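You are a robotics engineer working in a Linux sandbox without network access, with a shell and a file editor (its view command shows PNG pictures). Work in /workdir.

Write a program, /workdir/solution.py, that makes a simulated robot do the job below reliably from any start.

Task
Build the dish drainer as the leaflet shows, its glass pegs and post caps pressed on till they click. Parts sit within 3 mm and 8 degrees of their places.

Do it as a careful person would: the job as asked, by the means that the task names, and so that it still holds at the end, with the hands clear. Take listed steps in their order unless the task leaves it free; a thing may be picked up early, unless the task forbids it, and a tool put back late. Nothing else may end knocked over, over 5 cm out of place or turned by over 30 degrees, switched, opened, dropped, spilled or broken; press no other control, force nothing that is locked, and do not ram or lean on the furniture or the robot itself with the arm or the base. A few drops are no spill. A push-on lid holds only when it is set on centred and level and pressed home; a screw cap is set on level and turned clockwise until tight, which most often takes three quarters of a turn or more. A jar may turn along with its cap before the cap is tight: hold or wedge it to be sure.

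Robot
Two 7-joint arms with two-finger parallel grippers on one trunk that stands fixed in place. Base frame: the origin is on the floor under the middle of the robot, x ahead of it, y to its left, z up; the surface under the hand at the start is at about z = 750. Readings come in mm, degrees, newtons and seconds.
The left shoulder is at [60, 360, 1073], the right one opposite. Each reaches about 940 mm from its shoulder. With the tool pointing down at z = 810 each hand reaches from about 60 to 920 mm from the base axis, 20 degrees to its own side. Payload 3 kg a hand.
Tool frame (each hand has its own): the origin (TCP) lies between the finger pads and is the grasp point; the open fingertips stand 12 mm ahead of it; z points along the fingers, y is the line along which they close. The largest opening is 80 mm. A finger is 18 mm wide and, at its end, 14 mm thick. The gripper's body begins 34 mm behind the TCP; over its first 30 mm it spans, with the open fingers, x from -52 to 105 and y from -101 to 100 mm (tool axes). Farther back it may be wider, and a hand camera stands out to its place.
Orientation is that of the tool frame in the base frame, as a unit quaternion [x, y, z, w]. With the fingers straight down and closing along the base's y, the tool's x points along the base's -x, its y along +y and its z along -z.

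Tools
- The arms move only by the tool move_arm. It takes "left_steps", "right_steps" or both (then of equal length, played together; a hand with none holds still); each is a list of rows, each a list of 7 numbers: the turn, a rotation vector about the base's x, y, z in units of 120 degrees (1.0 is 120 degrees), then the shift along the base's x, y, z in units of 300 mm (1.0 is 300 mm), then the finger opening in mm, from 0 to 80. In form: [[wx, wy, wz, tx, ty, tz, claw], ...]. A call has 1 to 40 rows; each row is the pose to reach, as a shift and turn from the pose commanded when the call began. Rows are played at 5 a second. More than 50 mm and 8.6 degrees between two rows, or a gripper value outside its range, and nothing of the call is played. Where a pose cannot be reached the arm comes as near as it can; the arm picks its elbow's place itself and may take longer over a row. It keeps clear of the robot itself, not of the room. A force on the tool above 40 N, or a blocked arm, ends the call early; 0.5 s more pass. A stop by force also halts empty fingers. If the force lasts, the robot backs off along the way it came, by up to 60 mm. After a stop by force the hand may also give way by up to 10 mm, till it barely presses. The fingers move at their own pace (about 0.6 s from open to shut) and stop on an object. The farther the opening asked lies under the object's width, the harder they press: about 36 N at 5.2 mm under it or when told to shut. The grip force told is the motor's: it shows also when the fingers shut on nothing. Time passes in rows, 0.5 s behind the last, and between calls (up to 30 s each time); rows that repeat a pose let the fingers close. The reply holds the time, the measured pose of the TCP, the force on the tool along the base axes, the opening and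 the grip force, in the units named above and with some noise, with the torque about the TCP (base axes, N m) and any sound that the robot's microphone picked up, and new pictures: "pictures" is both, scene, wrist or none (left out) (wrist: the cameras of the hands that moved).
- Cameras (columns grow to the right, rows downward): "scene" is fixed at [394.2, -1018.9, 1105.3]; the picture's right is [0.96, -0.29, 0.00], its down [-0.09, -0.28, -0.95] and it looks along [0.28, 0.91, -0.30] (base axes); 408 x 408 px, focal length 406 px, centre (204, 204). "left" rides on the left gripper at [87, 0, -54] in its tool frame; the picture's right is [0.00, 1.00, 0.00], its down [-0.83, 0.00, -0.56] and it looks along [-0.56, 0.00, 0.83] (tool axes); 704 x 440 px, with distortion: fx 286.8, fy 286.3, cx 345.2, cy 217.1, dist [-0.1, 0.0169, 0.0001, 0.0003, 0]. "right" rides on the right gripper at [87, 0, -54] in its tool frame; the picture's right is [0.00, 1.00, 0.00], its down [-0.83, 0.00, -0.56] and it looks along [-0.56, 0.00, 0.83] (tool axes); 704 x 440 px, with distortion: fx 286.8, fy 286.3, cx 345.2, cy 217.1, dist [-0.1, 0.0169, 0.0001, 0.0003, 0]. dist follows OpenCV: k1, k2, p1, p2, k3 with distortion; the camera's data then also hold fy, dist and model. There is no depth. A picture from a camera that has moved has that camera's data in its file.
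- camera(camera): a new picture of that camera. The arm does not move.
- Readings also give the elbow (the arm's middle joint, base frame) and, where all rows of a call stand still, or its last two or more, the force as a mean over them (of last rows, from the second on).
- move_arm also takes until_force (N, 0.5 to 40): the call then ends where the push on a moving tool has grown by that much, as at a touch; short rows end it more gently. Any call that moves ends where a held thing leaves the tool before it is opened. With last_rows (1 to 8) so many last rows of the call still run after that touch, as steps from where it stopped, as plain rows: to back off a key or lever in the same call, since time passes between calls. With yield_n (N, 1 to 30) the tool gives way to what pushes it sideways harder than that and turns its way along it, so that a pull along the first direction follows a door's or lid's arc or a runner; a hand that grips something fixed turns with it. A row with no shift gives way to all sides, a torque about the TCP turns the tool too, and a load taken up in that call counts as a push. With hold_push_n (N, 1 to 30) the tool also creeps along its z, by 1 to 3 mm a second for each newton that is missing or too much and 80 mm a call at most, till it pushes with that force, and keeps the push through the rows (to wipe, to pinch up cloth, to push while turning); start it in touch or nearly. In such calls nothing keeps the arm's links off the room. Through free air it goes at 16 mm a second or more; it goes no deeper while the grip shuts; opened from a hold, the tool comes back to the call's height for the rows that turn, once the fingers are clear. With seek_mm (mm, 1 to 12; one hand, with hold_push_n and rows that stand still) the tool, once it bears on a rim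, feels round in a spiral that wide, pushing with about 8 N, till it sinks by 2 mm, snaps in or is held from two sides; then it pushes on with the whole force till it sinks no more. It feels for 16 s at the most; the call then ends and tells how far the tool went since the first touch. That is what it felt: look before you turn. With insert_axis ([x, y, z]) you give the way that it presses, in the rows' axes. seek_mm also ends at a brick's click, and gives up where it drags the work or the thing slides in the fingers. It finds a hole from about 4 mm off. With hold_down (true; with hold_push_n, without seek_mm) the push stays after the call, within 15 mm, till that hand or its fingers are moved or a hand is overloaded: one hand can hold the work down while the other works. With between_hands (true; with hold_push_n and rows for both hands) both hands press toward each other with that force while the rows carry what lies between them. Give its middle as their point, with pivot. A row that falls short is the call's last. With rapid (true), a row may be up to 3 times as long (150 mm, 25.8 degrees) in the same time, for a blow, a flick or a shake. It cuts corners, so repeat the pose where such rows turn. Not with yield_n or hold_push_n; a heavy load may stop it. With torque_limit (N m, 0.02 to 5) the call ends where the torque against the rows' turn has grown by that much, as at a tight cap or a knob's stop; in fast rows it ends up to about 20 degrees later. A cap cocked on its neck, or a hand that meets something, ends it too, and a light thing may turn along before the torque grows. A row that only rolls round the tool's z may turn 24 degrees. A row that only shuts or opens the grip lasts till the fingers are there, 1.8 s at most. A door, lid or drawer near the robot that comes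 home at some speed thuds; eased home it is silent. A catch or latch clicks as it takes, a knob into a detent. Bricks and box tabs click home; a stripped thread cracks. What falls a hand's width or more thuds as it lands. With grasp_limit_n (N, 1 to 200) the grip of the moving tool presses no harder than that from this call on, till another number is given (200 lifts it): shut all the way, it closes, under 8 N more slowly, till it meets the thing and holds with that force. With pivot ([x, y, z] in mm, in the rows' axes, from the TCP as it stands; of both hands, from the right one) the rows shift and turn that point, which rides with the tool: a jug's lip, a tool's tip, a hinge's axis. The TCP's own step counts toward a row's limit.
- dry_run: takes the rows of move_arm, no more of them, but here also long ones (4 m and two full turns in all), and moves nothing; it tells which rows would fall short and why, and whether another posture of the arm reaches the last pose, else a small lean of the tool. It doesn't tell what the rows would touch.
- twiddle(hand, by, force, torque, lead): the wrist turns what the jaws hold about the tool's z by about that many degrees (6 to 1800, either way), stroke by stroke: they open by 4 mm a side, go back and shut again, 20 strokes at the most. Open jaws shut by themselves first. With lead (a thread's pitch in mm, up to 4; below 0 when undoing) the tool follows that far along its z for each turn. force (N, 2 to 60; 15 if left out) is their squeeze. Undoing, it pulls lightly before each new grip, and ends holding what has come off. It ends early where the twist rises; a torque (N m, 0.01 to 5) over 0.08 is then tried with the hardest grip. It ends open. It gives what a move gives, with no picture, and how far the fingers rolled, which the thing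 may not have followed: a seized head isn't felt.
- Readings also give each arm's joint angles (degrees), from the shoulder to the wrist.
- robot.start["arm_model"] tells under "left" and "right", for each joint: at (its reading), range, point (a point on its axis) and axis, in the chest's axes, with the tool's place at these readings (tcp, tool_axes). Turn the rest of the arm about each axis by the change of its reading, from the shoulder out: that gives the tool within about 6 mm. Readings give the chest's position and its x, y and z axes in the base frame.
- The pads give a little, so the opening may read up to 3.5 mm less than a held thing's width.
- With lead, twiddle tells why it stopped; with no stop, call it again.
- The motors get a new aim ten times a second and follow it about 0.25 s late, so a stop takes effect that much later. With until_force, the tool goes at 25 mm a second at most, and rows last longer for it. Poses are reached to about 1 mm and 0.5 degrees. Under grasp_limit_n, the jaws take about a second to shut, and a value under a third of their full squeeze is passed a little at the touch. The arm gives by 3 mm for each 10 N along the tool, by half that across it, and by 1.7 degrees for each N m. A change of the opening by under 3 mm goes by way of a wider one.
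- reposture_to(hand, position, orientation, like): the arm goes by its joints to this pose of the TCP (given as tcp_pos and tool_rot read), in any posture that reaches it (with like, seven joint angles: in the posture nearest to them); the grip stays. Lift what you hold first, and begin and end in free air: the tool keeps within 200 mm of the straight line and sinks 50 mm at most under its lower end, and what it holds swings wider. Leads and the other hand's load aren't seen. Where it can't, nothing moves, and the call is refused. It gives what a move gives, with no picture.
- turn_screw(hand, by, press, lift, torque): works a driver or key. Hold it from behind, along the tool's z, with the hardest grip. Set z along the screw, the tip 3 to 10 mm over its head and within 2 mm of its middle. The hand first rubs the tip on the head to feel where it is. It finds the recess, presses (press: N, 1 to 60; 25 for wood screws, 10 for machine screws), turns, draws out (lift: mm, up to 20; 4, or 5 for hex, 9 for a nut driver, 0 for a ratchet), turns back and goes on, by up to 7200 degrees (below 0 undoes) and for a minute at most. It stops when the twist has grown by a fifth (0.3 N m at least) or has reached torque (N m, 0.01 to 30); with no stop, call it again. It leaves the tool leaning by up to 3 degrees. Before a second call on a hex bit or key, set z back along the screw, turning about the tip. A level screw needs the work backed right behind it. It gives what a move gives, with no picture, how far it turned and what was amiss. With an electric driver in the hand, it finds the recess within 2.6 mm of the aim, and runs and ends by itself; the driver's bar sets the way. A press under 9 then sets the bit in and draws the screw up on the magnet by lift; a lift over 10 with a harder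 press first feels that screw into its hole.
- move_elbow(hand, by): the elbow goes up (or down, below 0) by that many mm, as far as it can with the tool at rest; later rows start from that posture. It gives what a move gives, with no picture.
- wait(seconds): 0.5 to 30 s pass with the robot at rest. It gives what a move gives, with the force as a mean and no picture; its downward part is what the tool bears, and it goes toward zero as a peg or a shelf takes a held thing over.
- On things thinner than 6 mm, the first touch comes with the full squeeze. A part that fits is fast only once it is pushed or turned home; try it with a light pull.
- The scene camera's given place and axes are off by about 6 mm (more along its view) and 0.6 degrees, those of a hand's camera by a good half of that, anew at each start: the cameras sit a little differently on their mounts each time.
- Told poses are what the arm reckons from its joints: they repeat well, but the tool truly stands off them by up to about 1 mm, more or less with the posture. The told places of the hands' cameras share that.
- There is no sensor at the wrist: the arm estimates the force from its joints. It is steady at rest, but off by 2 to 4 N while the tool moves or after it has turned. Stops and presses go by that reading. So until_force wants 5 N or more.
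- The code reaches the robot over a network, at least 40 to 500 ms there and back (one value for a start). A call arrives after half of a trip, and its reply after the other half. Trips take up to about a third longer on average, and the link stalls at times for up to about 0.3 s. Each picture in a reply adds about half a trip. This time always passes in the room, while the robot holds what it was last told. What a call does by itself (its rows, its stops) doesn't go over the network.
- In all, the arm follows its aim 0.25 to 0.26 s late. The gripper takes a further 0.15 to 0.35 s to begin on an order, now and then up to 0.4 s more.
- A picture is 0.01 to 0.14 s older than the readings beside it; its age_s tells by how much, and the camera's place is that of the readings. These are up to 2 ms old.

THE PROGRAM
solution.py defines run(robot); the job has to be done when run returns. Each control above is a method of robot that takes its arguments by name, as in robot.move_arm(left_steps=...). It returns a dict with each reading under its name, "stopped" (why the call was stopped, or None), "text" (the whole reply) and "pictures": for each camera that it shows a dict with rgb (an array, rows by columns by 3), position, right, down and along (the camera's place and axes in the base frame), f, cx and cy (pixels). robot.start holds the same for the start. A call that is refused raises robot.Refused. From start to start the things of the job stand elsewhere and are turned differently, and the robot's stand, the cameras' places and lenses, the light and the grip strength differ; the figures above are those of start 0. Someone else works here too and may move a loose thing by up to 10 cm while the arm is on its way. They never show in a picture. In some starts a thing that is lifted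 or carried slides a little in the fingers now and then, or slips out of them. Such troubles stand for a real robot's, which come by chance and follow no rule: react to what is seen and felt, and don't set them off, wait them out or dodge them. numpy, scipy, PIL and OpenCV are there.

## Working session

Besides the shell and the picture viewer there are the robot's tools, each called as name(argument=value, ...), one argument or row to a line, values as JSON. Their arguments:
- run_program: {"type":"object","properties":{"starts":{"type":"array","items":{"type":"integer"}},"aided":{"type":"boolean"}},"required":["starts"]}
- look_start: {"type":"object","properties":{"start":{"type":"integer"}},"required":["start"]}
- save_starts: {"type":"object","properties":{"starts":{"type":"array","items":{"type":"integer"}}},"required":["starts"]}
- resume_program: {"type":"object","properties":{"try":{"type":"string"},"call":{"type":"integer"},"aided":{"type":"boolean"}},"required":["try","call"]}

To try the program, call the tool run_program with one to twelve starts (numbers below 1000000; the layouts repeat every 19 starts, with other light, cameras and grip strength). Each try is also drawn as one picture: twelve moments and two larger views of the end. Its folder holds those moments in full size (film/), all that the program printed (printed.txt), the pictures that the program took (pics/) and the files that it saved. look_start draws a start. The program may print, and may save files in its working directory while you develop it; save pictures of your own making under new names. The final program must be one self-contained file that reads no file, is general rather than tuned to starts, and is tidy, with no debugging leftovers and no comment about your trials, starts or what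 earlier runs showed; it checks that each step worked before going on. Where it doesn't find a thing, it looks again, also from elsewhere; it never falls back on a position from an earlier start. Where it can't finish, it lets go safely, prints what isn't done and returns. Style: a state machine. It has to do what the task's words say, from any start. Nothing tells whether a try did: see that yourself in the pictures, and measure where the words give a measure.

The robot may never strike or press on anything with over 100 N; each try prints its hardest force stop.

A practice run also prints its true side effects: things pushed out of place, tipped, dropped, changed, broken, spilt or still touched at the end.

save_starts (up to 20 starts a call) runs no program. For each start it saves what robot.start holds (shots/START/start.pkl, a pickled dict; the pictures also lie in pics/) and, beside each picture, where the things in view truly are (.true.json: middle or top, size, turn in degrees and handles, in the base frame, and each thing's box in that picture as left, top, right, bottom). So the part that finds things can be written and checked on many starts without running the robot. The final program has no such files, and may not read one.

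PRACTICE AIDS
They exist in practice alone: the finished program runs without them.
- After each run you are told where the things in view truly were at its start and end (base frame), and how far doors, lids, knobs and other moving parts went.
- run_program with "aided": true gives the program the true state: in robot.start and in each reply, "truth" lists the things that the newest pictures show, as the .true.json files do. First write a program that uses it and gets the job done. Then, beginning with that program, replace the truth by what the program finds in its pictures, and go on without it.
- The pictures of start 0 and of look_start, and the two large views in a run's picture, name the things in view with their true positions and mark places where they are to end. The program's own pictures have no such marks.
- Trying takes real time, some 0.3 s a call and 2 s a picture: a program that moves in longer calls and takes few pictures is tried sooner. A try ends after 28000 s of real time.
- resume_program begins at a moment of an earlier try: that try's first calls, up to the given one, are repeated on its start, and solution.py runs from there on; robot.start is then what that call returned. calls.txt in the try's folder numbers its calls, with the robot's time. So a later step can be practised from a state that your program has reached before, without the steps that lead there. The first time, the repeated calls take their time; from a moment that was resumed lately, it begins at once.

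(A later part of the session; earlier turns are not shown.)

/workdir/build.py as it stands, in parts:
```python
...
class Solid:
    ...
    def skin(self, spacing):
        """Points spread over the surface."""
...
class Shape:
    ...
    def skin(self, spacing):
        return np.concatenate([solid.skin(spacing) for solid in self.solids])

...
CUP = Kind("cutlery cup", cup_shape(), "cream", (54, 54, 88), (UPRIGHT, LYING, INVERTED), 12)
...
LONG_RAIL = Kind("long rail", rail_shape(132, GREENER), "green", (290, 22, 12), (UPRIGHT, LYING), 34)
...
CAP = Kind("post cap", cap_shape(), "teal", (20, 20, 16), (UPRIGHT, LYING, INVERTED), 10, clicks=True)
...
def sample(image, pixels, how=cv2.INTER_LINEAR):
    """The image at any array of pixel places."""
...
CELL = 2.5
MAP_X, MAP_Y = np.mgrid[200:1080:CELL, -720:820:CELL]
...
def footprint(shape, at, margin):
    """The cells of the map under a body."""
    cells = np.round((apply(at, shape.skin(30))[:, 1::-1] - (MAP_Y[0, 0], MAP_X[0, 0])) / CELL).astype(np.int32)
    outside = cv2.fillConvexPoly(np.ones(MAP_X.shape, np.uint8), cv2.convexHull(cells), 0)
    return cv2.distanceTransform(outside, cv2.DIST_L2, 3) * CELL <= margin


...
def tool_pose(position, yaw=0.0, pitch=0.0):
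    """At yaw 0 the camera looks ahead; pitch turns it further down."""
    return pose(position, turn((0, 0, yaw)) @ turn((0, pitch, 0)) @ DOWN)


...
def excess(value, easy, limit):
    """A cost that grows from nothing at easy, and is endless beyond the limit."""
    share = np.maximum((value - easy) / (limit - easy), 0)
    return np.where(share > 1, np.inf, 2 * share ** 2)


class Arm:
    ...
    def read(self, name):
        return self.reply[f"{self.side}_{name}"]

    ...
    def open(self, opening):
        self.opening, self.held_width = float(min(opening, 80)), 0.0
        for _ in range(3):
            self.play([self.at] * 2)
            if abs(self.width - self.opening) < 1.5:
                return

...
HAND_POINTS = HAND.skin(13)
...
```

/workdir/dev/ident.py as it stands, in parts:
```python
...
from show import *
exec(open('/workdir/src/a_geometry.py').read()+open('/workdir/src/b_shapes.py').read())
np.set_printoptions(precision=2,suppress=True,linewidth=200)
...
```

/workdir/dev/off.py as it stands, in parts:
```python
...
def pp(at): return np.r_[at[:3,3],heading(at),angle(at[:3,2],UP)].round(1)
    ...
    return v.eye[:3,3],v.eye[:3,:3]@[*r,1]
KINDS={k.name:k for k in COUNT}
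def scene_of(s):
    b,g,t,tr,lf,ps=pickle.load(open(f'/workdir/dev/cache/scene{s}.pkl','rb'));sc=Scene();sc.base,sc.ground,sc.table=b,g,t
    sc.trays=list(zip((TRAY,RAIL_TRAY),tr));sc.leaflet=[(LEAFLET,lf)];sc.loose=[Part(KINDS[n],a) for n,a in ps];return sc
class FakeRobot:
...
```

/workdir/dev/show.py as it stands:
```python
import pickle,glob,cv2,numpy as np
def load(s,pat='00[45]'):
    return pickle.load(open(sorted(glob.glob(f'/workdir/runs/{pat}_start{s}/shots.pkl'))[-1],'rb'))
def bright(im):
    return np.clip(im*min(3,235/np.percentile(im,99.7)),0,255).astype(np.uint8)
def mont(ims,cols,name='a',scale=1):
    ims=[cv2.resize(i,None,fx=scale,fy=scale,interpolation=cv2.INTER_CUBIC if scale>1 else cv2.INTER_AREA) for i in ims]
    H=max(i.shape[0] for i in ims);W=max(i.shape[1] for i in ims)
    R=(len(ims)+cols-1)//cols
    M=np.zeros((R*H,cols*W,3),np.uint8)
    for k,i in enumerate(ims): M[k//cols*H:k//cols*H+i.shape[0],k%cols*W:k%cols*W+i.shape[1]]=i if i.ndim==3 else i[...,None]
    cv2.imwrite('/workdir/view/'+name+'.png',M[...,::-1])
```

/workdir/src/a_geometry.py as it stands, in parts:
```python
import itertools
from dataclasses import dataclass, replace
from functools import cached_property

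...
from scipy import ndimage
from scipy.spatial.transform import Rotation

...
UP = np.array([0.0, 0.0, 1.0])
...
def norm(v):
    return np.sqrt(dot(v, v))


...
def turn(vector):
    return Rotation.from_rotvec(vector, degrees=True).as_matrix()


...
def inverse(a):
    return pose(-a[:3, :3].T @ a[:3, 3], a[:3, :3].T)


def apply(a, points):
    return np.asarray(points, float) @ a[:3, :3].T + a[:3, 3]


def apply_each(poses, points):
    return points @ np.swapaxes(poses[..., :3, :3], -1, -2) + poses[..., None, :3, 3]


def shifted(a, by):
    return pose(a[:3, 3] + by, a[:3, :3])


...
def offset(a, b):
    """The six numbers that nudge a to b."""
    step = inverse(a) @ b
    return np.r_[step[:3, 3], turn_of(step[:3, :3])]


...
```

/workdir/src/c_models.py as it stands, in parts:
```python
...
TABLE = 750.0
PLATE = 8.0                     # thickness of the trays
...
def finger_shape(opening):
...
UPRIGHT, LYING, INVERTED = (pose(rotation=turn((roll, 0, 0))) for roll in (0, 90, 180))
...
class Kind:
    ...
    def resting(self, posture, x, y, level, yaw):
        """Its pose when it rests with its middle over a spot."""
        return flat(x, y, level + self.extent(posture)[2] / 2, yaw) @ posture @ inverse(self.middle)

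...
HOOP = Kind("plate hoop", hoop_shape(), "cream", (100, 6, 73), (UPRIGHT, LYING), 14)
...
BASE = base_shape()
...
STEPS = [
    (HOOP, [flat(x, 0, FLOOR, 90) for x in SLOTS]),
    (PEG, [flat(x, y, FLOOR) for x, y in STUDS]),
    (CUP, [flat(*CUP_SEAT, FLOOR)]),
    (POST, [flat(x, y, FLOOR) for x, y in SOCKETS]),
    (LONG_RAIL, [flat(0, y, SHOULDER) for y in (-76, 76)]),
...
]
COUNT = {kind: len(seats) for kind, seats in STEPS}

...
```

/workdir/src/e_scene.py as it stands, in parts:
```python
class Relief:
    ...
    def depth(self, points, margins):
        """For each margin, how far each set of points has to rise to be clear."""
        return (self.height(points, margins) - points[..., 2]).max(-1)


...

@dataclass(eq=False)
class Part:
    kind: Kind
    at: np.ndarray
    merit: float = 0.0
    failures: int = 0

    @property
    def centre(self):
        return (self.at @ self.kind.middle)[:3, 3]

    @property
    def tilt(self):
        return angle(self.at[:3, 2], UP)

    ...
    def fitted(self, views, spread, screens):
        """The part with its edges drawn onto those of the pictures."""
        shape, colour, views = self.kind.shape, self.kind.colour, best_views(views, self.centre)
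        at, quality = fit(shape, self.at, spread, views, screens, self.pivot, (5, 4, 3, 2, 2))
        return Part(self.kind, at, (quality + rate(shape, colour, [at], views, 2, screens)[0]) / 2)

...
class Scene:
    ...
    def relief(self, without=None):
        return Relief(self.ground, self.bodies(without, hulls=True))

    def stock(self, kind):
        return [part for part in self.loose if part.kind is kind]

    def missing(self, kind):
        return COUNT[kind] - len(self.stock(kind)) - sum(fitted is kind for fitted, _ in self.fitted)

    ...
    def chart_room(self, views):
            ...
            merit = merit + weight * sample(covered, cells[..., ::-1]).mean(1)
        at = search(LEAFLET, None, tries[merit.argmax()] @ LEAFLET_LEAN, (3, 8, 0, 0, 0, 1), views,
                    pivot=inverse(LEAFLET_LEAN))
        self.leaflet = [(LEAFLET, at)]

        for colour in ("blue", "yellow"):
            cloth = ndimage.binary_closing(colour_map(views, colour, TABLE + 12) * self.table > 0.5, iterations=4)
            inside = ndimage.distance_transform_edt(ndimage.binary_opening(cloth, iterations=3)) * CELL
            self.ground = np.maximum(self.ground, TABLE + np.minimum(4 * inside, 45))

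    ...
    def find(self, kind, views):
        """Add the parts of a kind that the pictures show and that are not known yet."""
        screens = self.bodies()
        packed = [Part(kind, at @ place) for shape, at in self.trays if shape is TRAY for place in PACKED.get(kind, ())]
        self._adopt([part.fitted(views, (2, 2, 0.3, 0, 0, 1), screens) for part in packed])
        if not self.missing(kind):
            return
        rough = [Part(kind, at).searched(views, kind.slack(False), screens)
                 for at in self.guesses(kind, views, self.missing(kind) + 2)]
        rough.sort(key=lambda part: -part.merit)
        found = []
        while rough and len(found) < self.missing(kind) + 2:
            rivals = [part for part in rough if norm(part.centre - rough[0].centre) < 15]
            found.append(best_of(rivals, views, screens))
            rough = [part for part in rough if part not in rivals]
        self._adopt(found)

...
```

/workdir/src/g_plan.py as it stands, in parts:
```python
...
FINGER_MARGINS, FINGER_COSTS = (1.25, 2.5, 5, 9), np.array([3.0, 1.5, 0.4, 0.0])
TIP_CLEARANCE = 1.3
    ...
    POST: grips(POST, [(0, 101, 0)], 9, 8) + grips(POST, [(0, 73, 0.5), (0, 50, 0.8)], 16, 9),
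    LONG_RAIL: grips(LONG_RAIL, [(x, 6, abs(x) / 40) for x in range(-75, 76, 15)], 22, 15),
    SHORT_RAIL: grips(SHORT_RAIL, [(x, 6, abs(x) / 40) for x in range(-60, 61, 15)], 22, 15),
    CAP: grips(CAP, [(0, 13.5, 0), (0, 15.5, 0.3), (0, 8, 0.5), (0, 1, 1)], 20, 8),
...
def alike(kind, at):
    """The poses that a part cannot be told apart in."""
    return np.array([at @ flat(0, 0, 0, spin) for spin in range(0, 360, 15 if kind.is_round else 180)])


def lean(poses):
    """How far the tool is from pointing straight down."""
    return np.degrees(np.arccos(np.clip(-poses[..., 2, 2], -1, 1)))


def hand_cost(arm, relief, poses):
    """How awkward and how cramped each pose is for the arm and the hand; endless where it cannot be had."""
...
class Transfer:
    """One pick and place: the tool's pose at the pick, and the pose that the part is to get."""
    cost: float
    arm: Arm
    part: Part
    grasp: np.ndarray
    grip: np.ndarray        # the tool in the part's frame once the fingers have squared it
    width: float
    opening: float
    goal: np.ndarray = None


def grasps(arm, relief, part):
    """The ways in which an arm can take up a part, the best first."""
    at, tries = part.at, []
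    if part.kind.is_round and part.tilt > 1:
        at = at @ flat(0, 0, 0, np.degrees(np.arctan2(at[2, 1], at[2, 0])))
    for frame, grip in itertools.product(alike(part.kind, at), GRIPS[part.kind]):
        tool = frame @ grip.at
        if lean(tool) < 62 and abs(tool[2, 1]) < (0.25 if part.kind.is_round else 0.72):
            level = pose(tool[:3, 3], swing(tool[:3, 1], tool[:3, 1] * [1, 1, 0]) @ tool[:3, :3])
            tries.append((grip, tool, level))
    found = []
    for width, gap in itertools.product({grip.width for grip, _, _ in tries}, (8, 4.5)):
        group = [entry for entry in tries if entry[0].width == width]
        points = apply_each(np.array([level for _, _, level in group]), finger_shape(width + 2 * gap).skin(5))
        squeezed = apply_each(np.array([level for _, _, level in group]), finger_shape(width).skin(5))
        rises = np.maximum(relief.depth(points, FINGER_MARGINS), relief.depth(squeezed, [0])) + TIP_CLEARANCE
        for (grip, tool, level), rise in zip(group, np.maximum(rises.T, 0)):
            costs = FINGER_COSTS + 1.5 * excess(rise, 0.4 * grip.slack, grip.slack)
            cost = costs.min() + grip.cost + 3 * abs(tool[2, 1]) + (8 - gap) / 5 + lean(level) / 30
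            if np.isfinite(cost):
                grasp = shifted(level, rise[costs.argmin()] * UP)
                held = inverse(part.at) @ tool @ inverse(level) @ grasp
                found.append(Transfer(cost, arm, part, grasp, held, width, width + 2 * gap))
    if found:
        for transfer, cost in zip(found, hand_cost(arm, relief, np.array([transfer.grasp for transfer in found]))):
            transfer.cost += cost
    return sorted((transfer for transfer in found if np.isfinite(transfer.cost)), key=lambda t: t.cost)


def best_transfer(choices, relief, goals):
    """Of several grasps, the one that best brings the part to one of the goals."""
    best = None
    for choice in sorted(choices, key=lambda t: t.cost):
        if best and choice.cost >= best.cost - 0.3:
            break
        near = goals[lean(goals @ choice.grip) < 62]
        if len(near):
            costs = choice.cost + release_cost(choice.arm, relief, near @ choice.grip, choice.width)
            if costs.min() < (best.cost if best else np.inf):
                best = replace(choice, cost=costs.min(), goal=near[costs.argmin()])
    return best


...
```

View /workdir/view/a.png

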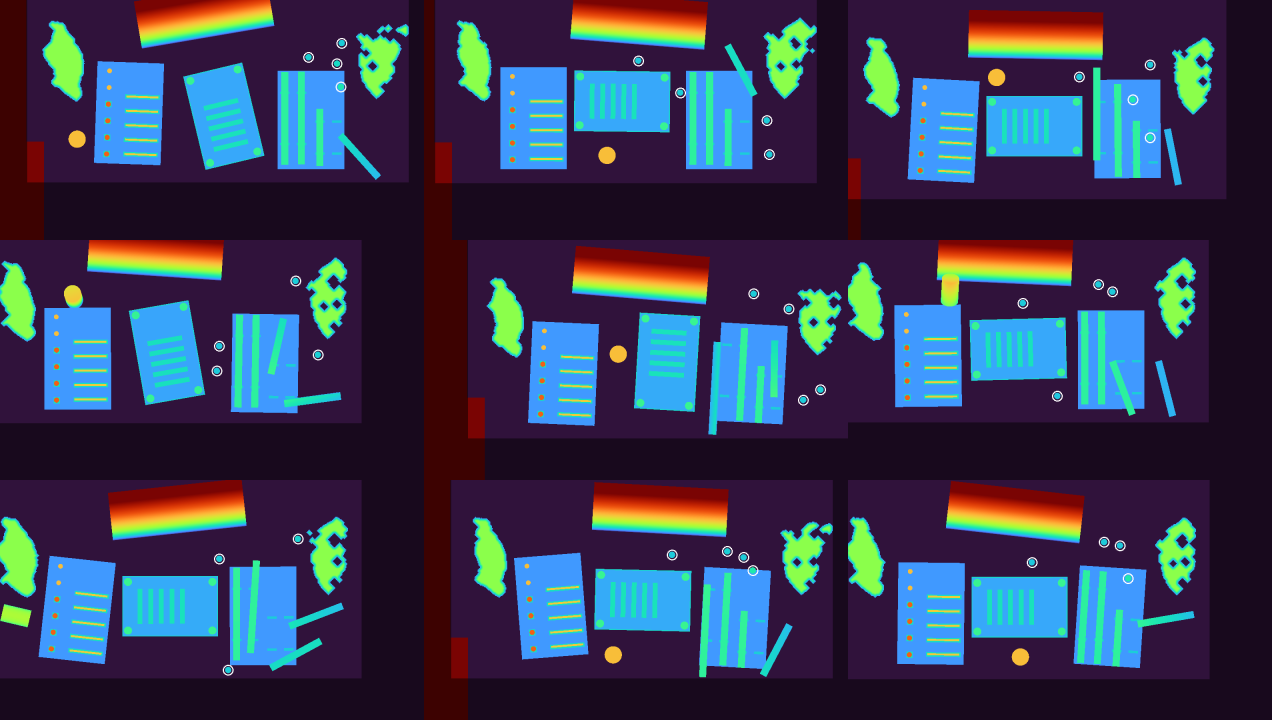

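```bash
cd /workdir && python - <<'E'
import re
p='src/g_plan.py';s=open(p).read()
s=s.replace("[(x, 6, abs(x) / 40) for x in range(-75, 76, 15)]","[(x, 6, abs(x) / 30) for x in range(-105, 106, 15)]")
s=s.replace("[(x, 6, abs(x) / 40) for x in range(-60, 61, 15)]","[(x, 6, abs(x) / 30) for x in range(-45, 46, 15)]")
s=s.replace('''@dataclass
class Grip:''','''@dataclass(eq=False)
class Grip:''')
s=s.replace('''    goal: np.ndarray = None

''','''    goal: np.ndarray = None
    seat: np.ndarray = None     # its place in the drainer; none if it is only set down elsewhere

''',1)
a=s.index("    found = []\n    for width, gap");b=s.index("def best_transfer")
s=s[:a]+'''    found, best = [], {}
    for width, gap in itertools.product({grip.width for grip, _, _ in tries}, (8, 4.5)):
        group = [entry for entry in tries if entry[0].width == width]
        points = apply_each(np.array([level for _, _, level in group]), finger_shape(width + 2 * gap).skin(5))
        squeezed = apply_each(np.array([level for _, _, level in group]), finger_shape(width).skin(5))
        rises = np.maximum(relief.depth(points, FINGER_MARGINS), relief.depth(squeezed, [0])) + TIP_CLEARANCE
        for (grip, tool, level), rise in zip(group, np.maximum(rises.T, 0)):
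            costs = FINGER_COSTS + 1.5 * excess(rise, 0.4 * grip.slack, grip.slack)
            cost = costs.min() + grip.cost + 3 * abs(tool[2, 1]) + (8 - gap) / 5 + lean(level) / 30
            if np.isfinite(cost):
                grasp = shifted(level, rise[costs.argmin()] * UP)
                held = inverse(part.at) @ tool @ inverse(level) @ grasp
                found.append((grip, Transfer(cost, arm, part, grasp, held, width, width + 2 * gap)))
    if found:
        for (grip, transfer), cost in zip(found, hand_cost(arm, relief, np.array([t.grasp for _, t in found]))):
            transfer.cost += cost + sum(3 for tool in part.failed if norm(offset(tool, transfer.grasp)) < 12)
            if transfer.cost < (best[grip].cost if grip in best else np.inf):
                best[grip] = transfer
    return list(best.values())


def cost_of(transfer):
    return transfer.cost if transfer else np.inf


'''+s[b:]
s=s.replace('"""The ways in which an arm can take up a part, the best first."""','"""For each grip, the best way in which an arm can take up a part with it."""')
s=s.replace('''    for choice in sorted(choices, key=lambda t: t.cost):
        if best and choice.cost >= best.cost - 0.3:
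            break''','''    for choice in sorted(choices, key=cost_of):
        if choice.cost >= cost_of(best) - 0.3:
            break''').replace("(best.cost if best else np.inf):\n                best = replace","cost_of(best):\n                best = replace")
s+='''def resting_places(kind, table, reliefs, arms):
    """Poses at which a part can be set down, the roomiest and handiest for these arms first."""
    height = np.max([relief.layers[0][::2, ::2] for relief in reliefs], 0)
    bare = sum(ndimage.distance_transform_edt((np.abs(height - level) < 0.5) & table) * CELL
               for level in (TABLE, TABLE + PLATE))
    bare = np.minimum(bare, ndimage.distance_transform_edt(table) * CELL - 12).astype(np.float32)
    merit = np.minimum(ndimage.distance_transform_edt(height < TABLE + 35) * CELL, 130) / 25 + np.minimum(bare, 45) / 15
    for arm in arms:
        merit -= np.maximum(np.hypot(MAP_X - arm.shoulder[0], MAP_Y - arm.shoulder[1]) - 660, 0) / 35
    cells, places = np.argwhere(bare[::3, ::3] > 12) * 3, []
    for posture in (LYING,) if kind is HOOP else (UPRIGHT, LYING) if kind.is_round else (UPRIGHT,):
        extent = kind.extent(posture)[:2]
        for yaw in [0] if kind.is_round and posture is UPRIGHT else np.arange(12) * (30 if posture is LYING else 15):
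            spine = np.linspace(-0.5, 0.5, 15)[:, None] * (turn((0, 0, yaw))[:2, :2] @ (extent - extent.min())) / CELL
            fitting = cells[sample(bare, (cells[:, None] + spine)[..., ::-1]).min(1) > extent.min() / 2 + 8]
            for _ in range(8 if np.ptp(extent) < 1 else 3):
                if len(fitting):
                    cell = tuple(fitting[merit[tuple(fitting.T)].argmax()])
                    at = kind.resting(posture, MAP_X[cell], MAP_Y[cell], height[cell], yaw)
                    places.append((merit[cell] - 4 * (posture is LYING), at))
                    fitting = fitting[norm(fitting - cell) * CELL > 50]
    return [at for _, at in sorted(places, key=lambda place: -place[0])]


class Planner:
    """Chooses which part goes where next, with which arm and grip."""
    DETOUR = 4.0                # what setting a part down on the way is reckoned to cost

    def __init__(self, scene, arms):
        self.scene, self.arms = scene, arms

    def choices(self, relief, part):
        return [choice for arm in self.arms for choice in grasps(arm, relief, part)]

    def direct(self, relief, part, seats):
        """For each seat the best transfer straight to it, if there is one."""
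        choices = self.choices(relief, part)
        found = [best_transfer(choices, relief, alike(part.kind, self.scene.base @ seat)) for seat in seats]
        return [transfer and replace(transfer, seat=seat) for transfer, seat in zip(found, seats)]

    def detour(self, part, seats, limit):
        """A transfer to a place from which the part, once it is due, reaches one of the seats within a cost."""
        now, later = self.scene.relief(part), self.scene.when_due(part.kind).relief(part)
        choices, best, weighed = self.choices(now, part), None, 0
        if not choices:
            return None
        arms = {min(choices, key=cost_of).arm}
        if len(seats) == 1:
            arms.add(min(self.arms, key=lambda arm: norm(arm.shoulder - apply(self.scene.base, seats[0][:3, 3]))))
        for place in resting_places(part.kind, self.scene.table, (now, later), arms):
            first = best_transfer(choices, now, alike(part.kind, place))
            if first:
                onward = min(map(cost_of, self.direct(later, Part(part.kind, place), seats)))
                first.cost, weighed = first.cost / 3 + onward, weighed + 1
                if onward < limit and first.cost < cost_of(best):
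                    best = first
            if cost_of(best) < 1 + weighed / 2:
                break
        return best

    def clearing(self, due):
        """A transfer that takes a later part out of the way before the growing drainer walls it in."""
        near = footprint(BASE, self.scene.base, 125)
        for kind, seats in STEPS[KINDS.index(due) + 1:]:
            for part in self.scene.stock(kind):
                if part.moves or not near[footprint(kind.hull, part.at, 0)].any():
                    continue
                now, later = (min(map(cost_of, self.choices(scene.relief(part), part)), default=np.inf)
                              for scene in (self.scene, self.scene.when_due(kind)))
                if later > now + 2 and (transfer := self.detour(part, seats, later)):
                    return transfer
        return None

    def next_transfer(self, kind, seats):
        """Share out the parts among the open seats, and begin with the hardest pair."""
        parts = self.scene.stock(kind)
        table = [self.direct(self.scene.relief(part), part, seats) for part in parts]
        costs = np.array([[min(cost_of(transfer), 12) for transfer in row] for row in table])
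        for row, column in sorted(zip(*linear_sum_assignment(costs)), key=lambda pair: -costs[pair]):
            transfer = table[row][column]
            if cost_of(transfer) > 7 + 3 * parts[row].moves:
                transfer = self.detour(parts[row], [seats[column]], cost_of(transfer) - self.DETOUR) or transfer
            if transfer:
                return transfer
        return None


'''
open(p,'w').write(s)

p='src/e_scene.py';s=open(p).read()
s=s.replace("    failures: int = 0\n","    moves: int = 0              # how often it has been set down elsewhere\n    failed: tuple = ()          # poses of the tool that did not get it\n")
s=s.replace('''    def stock(self, kind):''','''    def when_due(self, kind):
        """The scene as it will be once the steps before this kind's are done."""
        later, earlier = copy.copy(self), STEPS[:KINDS.index(kind)]
        later.loose = [part for part in self.loose if part.kind not in dict(earlier)]
        later.fitted = self.fitted + [(other, seat) for other, _ in earlier for seat in self.open_seats(other)]
        return later

    def open_seats(self, kind):
        return [seat for seat in dict(STEPS)[kind] if not any(seat is taken for _, taken in self.fitted)]

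    def stock(self, kind):''')
s=s.replace("return COUNT[kind] - len(self.stock(kind)) - sum(fitted is kind for fitted, _ in self.fitted)","return len(self.open_seats(kind)) - len(self.stock(kind))")
s=s.replace("np.minimum(4 * inside, 45)","np.minimum(4 * inside, 25)")
open(p,'w').write(s)
p='src/c_models.py';s=open(p).read()
s=s.replace("COUNT = {kind: len(seats) for kind, seats in STEPS}","KINDS = [kind for kind, _ in STEPS]")
open(p,'w').write(s)
p='src/a_geometry.py';s=open(p).read()
s=s.replace("import itertools\n","import copy\nimport itertools\n").replace("from functools","from enum import Enum, auto\nfrom functools").replace("from scipy.spatial","from scipy.optimize import linear_sum_assignment\nfrom scipy.spatial")
open(p,'w').write(s)
p='dev/off.py';s=open(p).read()
s=s.replace("KINDS={k.name:k for k in COUNT}","KN={k.name:k for k in KINDS}").replace("KINDS[n]","KN[n]")
open(p,'w').write(s)
E
cd dev && cat > plan.py <<'E'
from off import *
from multiprocessing import Pool
def one(s):
    sc=scene_of(s);P=Planner(sc,arms());t0=time.time();o=f'{s}:'
    for kind in KINDS:
        o+=' |'
        while sc.stock(kind):
            seats=sc.open_seats(kind)
            t=(len(seats)==len(dict(STEPS)[kind]) and P.clearing(kind)) or P.next_transfer(kind,seats)
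            if not t: o+=' NONE';sc.loose.remove(sc.stock(kind)[0]);sc.fitted.append((kind,seats[0]));continue
            o+=f' {t.arm.side[0]}{t.cost:.0f}'+(f'/{lean(t.grasp):.0f}>{lean(t.goal@t.grip):.0f}' if max(lean(t.grasp),lean(t.goal@t.grip))>18 else '');sc.loose.remove(t.part)
            if t.seat is None:
                p=Part(t.part.kind,t.goal,moves=t.part.moves+1);sc.loose.append(p);o+=f'[{p.kind.name.split()[1]} {p.centre[0]:.0f},{p.centre[1]:.0f}{" L"*int(p.tilt>45)}]'
            else: sc.fitted.append((kind,t.seat))
    return o+f' {time.time()-t0:.0f}s'
if __name__=='__main__':
    for o in Pool(2).imap(one,[int(a) for a in sys.argv[1:]] or range(19)):print(o,flush=True)
E
OMP_NUM_THREADS=1 timeout 570 python plan.py
```

```text
0: | r4 r5 l4 r4 r3 | l1 l0 | l0 | r2 l2 l0 l0 | r1 r1 | r3 r0 | r8/45>45 r6/30>30 r3 r2 23s
1: | l2 l5 r5 l5 l5 | l1 l0 | l0 | l2 l0 l0 l0 | l2 r1 | r4 l3 | l4/30>30 r3 r0 r0 39s
2: | l2 l5 l5 l5 r4 | l3 l2 | l3 | r4/30>30 l1 l0 l0 | r1 r1 | r13/27>30[rail 485,210] l9/30>30 r0 | r4/30>30[cap 508,135] r3 r2 l2 r0 30s
3: | l6/30>30 r6 r5 l6 l5 | l1 l0 | l1 | r4/30>30 l2 l0 l0 | r2 r1 | l9/30>30 r2 | r6/30>30 r3 r0 r0 20s
4: | l2 r4 r5 r3 r3 | l1 l0 | l1 | r2 l0 l0 l0 | r2 r1 | r1 r1 | r1 r1 r0 r0 19s
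5: | r1[cap 665,-232] l2 l4 l4 l4 l5 | l1 l0 | l5/30>30 | l0 l0 l0 l0 | l1 r1 | r1 l0 | l3 r1 r1 r0 24s
6: | r1[rail 605,-450] r1[cap 598,-390] r2/30>30[cap 725,-285] l2 l5 l5 l5 l5 | l1 l0 | r0 | l3 l0 l0 l0 | l5 r0 | l4 r1 | r1[cap 508,45] r2 r2 l1 r0 37s
7: | r1[rail 455,75] r2[cap 538,-442] l2 l4 l3 l4 l4 | l1 l0 | l0 | l1 l0 l0 l0 | l1 r1 | r2 l1 | l4 r3 r1 r0 25s
8: | l1 l4 l4 l4 l4 | l1 l0 | l3 | l2 l0 l0 l0 | l1 l1 | l4 r0 | l6/30>30 r2 r0 NONE 36s
9: | l0[cap 478,-135] l3 l5 l5 l5 l5 | l1 l0 | l0 | l0 l0 l0 l0 | l1 r1 | r1 l1 | r1 l1 l0 l0 28s
10: | r2[rail 568,-525] l2 r3 r5 r4 r3 | l1 l0 | l0 | l2 r2 l0 l0 | r1 r1 | r2 r0 | r3 r2 r1 r0 22s
11: | r2[rail 508,120] l2[cap 560,592] l1 l4 l4 l4 l4 | l1 l0 | NONE | l1 l0 l0 l0 | r1 NONE | r1 l0 | r6/30>30 r4 l2 l0 38s
12: | r3[rail 462,128] r2[cap 515,-390] l1 l4 l4 l4 l4 | l1 l0 | NONE | l0 l0 l0 l0 | r2 l1 | l2 r0 | r3 r1 l0 30s
13: | r2[cap 508,-518] l2 r4 l5 l5 r3 | l1 l0 | r0 | r2 l0 l0 l0 | l2 r1 | r2 r1 | r4 r1 r1 r0 34s
14: | r1[cap 508,-540] l2 l5 l5 r4 l5 | l1 l0 | l5/30>30 | l2 l0 l0 l0 | r3 r2 | r1 r0 | r4/30>30[cap 485,262] r5/30>30 r2 l1 r1 38s
15: | r1[rail 508,38] l3 l5 r4 l5 l5 | l1 l1 | l2 | l4/30>30 l0 l0 l0 | r2 r1 | r2 r0 | r5/30>30 r5 r4 l2 36s
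16: | l3 l5 l5 l5 l5 | l1 l0 | l0 | l4/30>30 l1 l0 l0 | r3 r1 | l3 r0 | r7/30>30 r2 l2 r0 34s
17: | l2 r4 r3 r3 r3 | l1 l0 | l0 | r2 l1 l0 l0 | l6 r1 | r3 l1 | l1 r1 r0 r0 35s
18: | l6[rail 882,472] l2[cap 462,592] l2 l4 l4 l4 l4 | l1 l0 | r0 | l0 l0 l0 l0 | l4 r1 | r1 l0 | r4 r2 l1 r0 34s
```

```bash
cd /workdir/dev && cat > t.py <<'E'
from off import *
for s,K in [(11,CUP),(12,CUP),(8,CAP),(18,LONG_RAIL)]:
    sc=scene_of(s);sc=sc.when_due(K) if K is not LONG_RAIL else sc;A=arms();P=Planner(sc,A)
    part=max(sc.stock(K),key=lambda p:p.centre[0]);rel=sc.relief(part)
    print(s,pp(part.at),part.at[:3,2],part.centre,'wall',MAP_Y[sc.table].max())
    for t in sorted(P.choices(rel,part),key=cost_of)[:8]: print('  ',t.arm.side,round(t.cost,1),t.grasp[:3,2],t.grasp[:3,0],t.grip[:3,3],round(float(lean(t.grip))))
    print([pp(a).round().tolist() for a in resting_places(K,sc.table,(rel,sc.when_due(K).relief(part)),[A[K is not CUP]])[:6]])
    if K is CAP:
        for yaw in (0,30,60,120,150,180,-30):
            for pitch in (-45,-30,15,30):
                T=np.array([tool_pose(part.centre+[0,0,6],yaw,pitch)]);c,j=A[1].posture(T)
                if np.isfinite(c[0]):print(yaw,pitch,c,rel.depth(j,[12])[0],rel.depth(apply_each(T,HAND_POINTS),[6])[0],rel.depth(apply_each(T,finger_shape(36).skin(5)),FINGER_MARGINS).T)
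E
OMP_NUM_THREADS=1 timeout 550 python t.py
```

```text
11 [831.9 362.4 768.2 -44.5  55.6] [ 0.82 -0.04  0.57] [868.12 360.47 793.12] wall 742.5
   left 1.8 [ 0.33 -0.02 -0.94] [-0.94  0.05 -0.33] [-0. -0. 44.] 75
   left 1.8 [ 0.33 -0.02 -0.94] [-0.94  0.05 -0.33] [-0. -0. 74.] 75
   left 2.0 [ 0.33 -0.02 -0.94] [-0.94  0.05 -0.33] [-0. -0. 67.] 75
   left 2.4 [ 0.33 -0.02 -0.94] [-0.94  0.05 -0.33] [-0. -0. 81.] 75
   left 2.4 [ 0.33 -0.02 -0.94] [-0.94  0.05 -0.33] [-0.  0. 16.] 75
   left 2.7 [ 0.56 -0.03 -0.82] [-0.82  0.04 -0.57] [-0. -0. 74.] 90
   left 3.0 [ 0.56 -0.03 -0.82] [-0.82  0.04 -0.57] [-0. -0. 81.] 90
   left 3.1 [ 0.56 -0.03 -0.82] [-0.82  0.04 -0.57] [-0. -0. 67.] 90
[[508.0, 75.0, 750.0, 0.0, 0.0], [508.0, 278.0, 750.0, 0.0, 0.0], [508.0, 128.0, 750.0, 0.0, 0.0], [508.0, 188.0, 750.0, 0.0, 0.0], [500.0, 0.0, 750.0, 0.0, 0.0], [530.0, 232.0, 750.0, 0.0, 0.0]]
12 [590.1 586.9 776.5 166.8  90. ] [0.23 0.97 0.  ] [600.2  629.74 776.48] wall 742.5
[[462.0, 300.0, 750.0, 0.0, 0.0], [718.0, 368.0, 758.0, 0.0, 0.0], [462.0, 15.0, 750.0, 0.0, 0.0], [462.0, 68.0, 750.0, 0.0, 0.0], [462.0, 225.0, 750.0, 0.0, 0.0], [462.0, 128.0, 750.0, 0.0, 0.0]]
8 [ 896.4 -243.9  750.2    8.4    0. ] [0. 0. 1.] [ 896.41 -243.95  758.23] wall 742.5
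[[508.0, -390.0, 750.0, 0.0, 0.0], [508.0, -338.0, 750.0, 0.0, 0.0], [545.0, -300.0, 750.0, 0.0, 0.0], [552.0, -368.0, 750.0, 0.0, 0.0], [582.0, -202.0, 758.0, 0.0, 0.0], [590.0, -330.0, 750.0, 0.0, 0.0]]
0 -30 [1.4] [-73.18] [13.86] [[12.98 15.18 16.75 25.07]]
30 -45 [2.89] [-10.79] [78.85] [[ 9.1  12.28 15.47 18.65]]
30 -30 [1.43] [-62.1] [50.86] [[-0.59 -0.59  0.78  7.25]]
150 30 [1.91] [-66.19] [10.09] [[-0.59 -0.59  4.12 13.55]]
180 30 [1.67] [-73.18] [10.09] [[12.98 15.18 16.75 25.07]]
-30 -45 [3.73] [-29.12] [33.85] [[-1.08 -1.08  1.32 13.06]]
-30 -30 [1.98] [-66.19] [13.86] [[-0.59 -0.59  4.12 13.55]]
18 [597.7 -56.8 765.3 176.2   0.2] [-0. -0.  1.] [597.69 -56.82 771.25] wall 740.0
   left 0.4 [ 0. -0. -1.] [-1.    0.07 -0.  ] [-0.    0.    6.07] 0
   right 0.4 [ 0. -0. -1.] [-1.    0.07 -0.  ] [-0.    0.    6.07] 0
   right 0.9 [-0.26  0.02 -0.97] [-0.96  0.06  0.26] [-0.01  0.    8.05] 15
   left 0.9 [ 0. -0. -1.] [-1.    0.07 -0.  ] [15.    0.    6.11] 0
   left 0.9 [ 0. -0. -1.] [-1.    0.07 -0.  ] [-15.     0.     6.02] 0
   right 0.9 [ 0. -0. -1.] [-1.    0.07 -0.  ] [15.    0.    6.11] 0
   right 0.9 [ 0. -0. -1.] [-1.    0.07 -0.  ] [-15.     0.     6.02] 0
   left 1.0 [ 0.26 -0.02 -0.97] [ 0.96 -0.06  0.26] [-0.01  0.    8.01] 15
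[[568.0, -420.0, 750.0, 0.0, 0.0], [785.0, -135.0, 750.0, 90.0, 0.0], [875.0, -172.0, 750.0, 45.0, 0.0], [882.0, -180.0, 750.0, 30.0, 0.0], [898.0, -188.0, 750.0, 15.0, 0.0], [898.0, -180.0, 750.0, 120.0, 0.0]]
```

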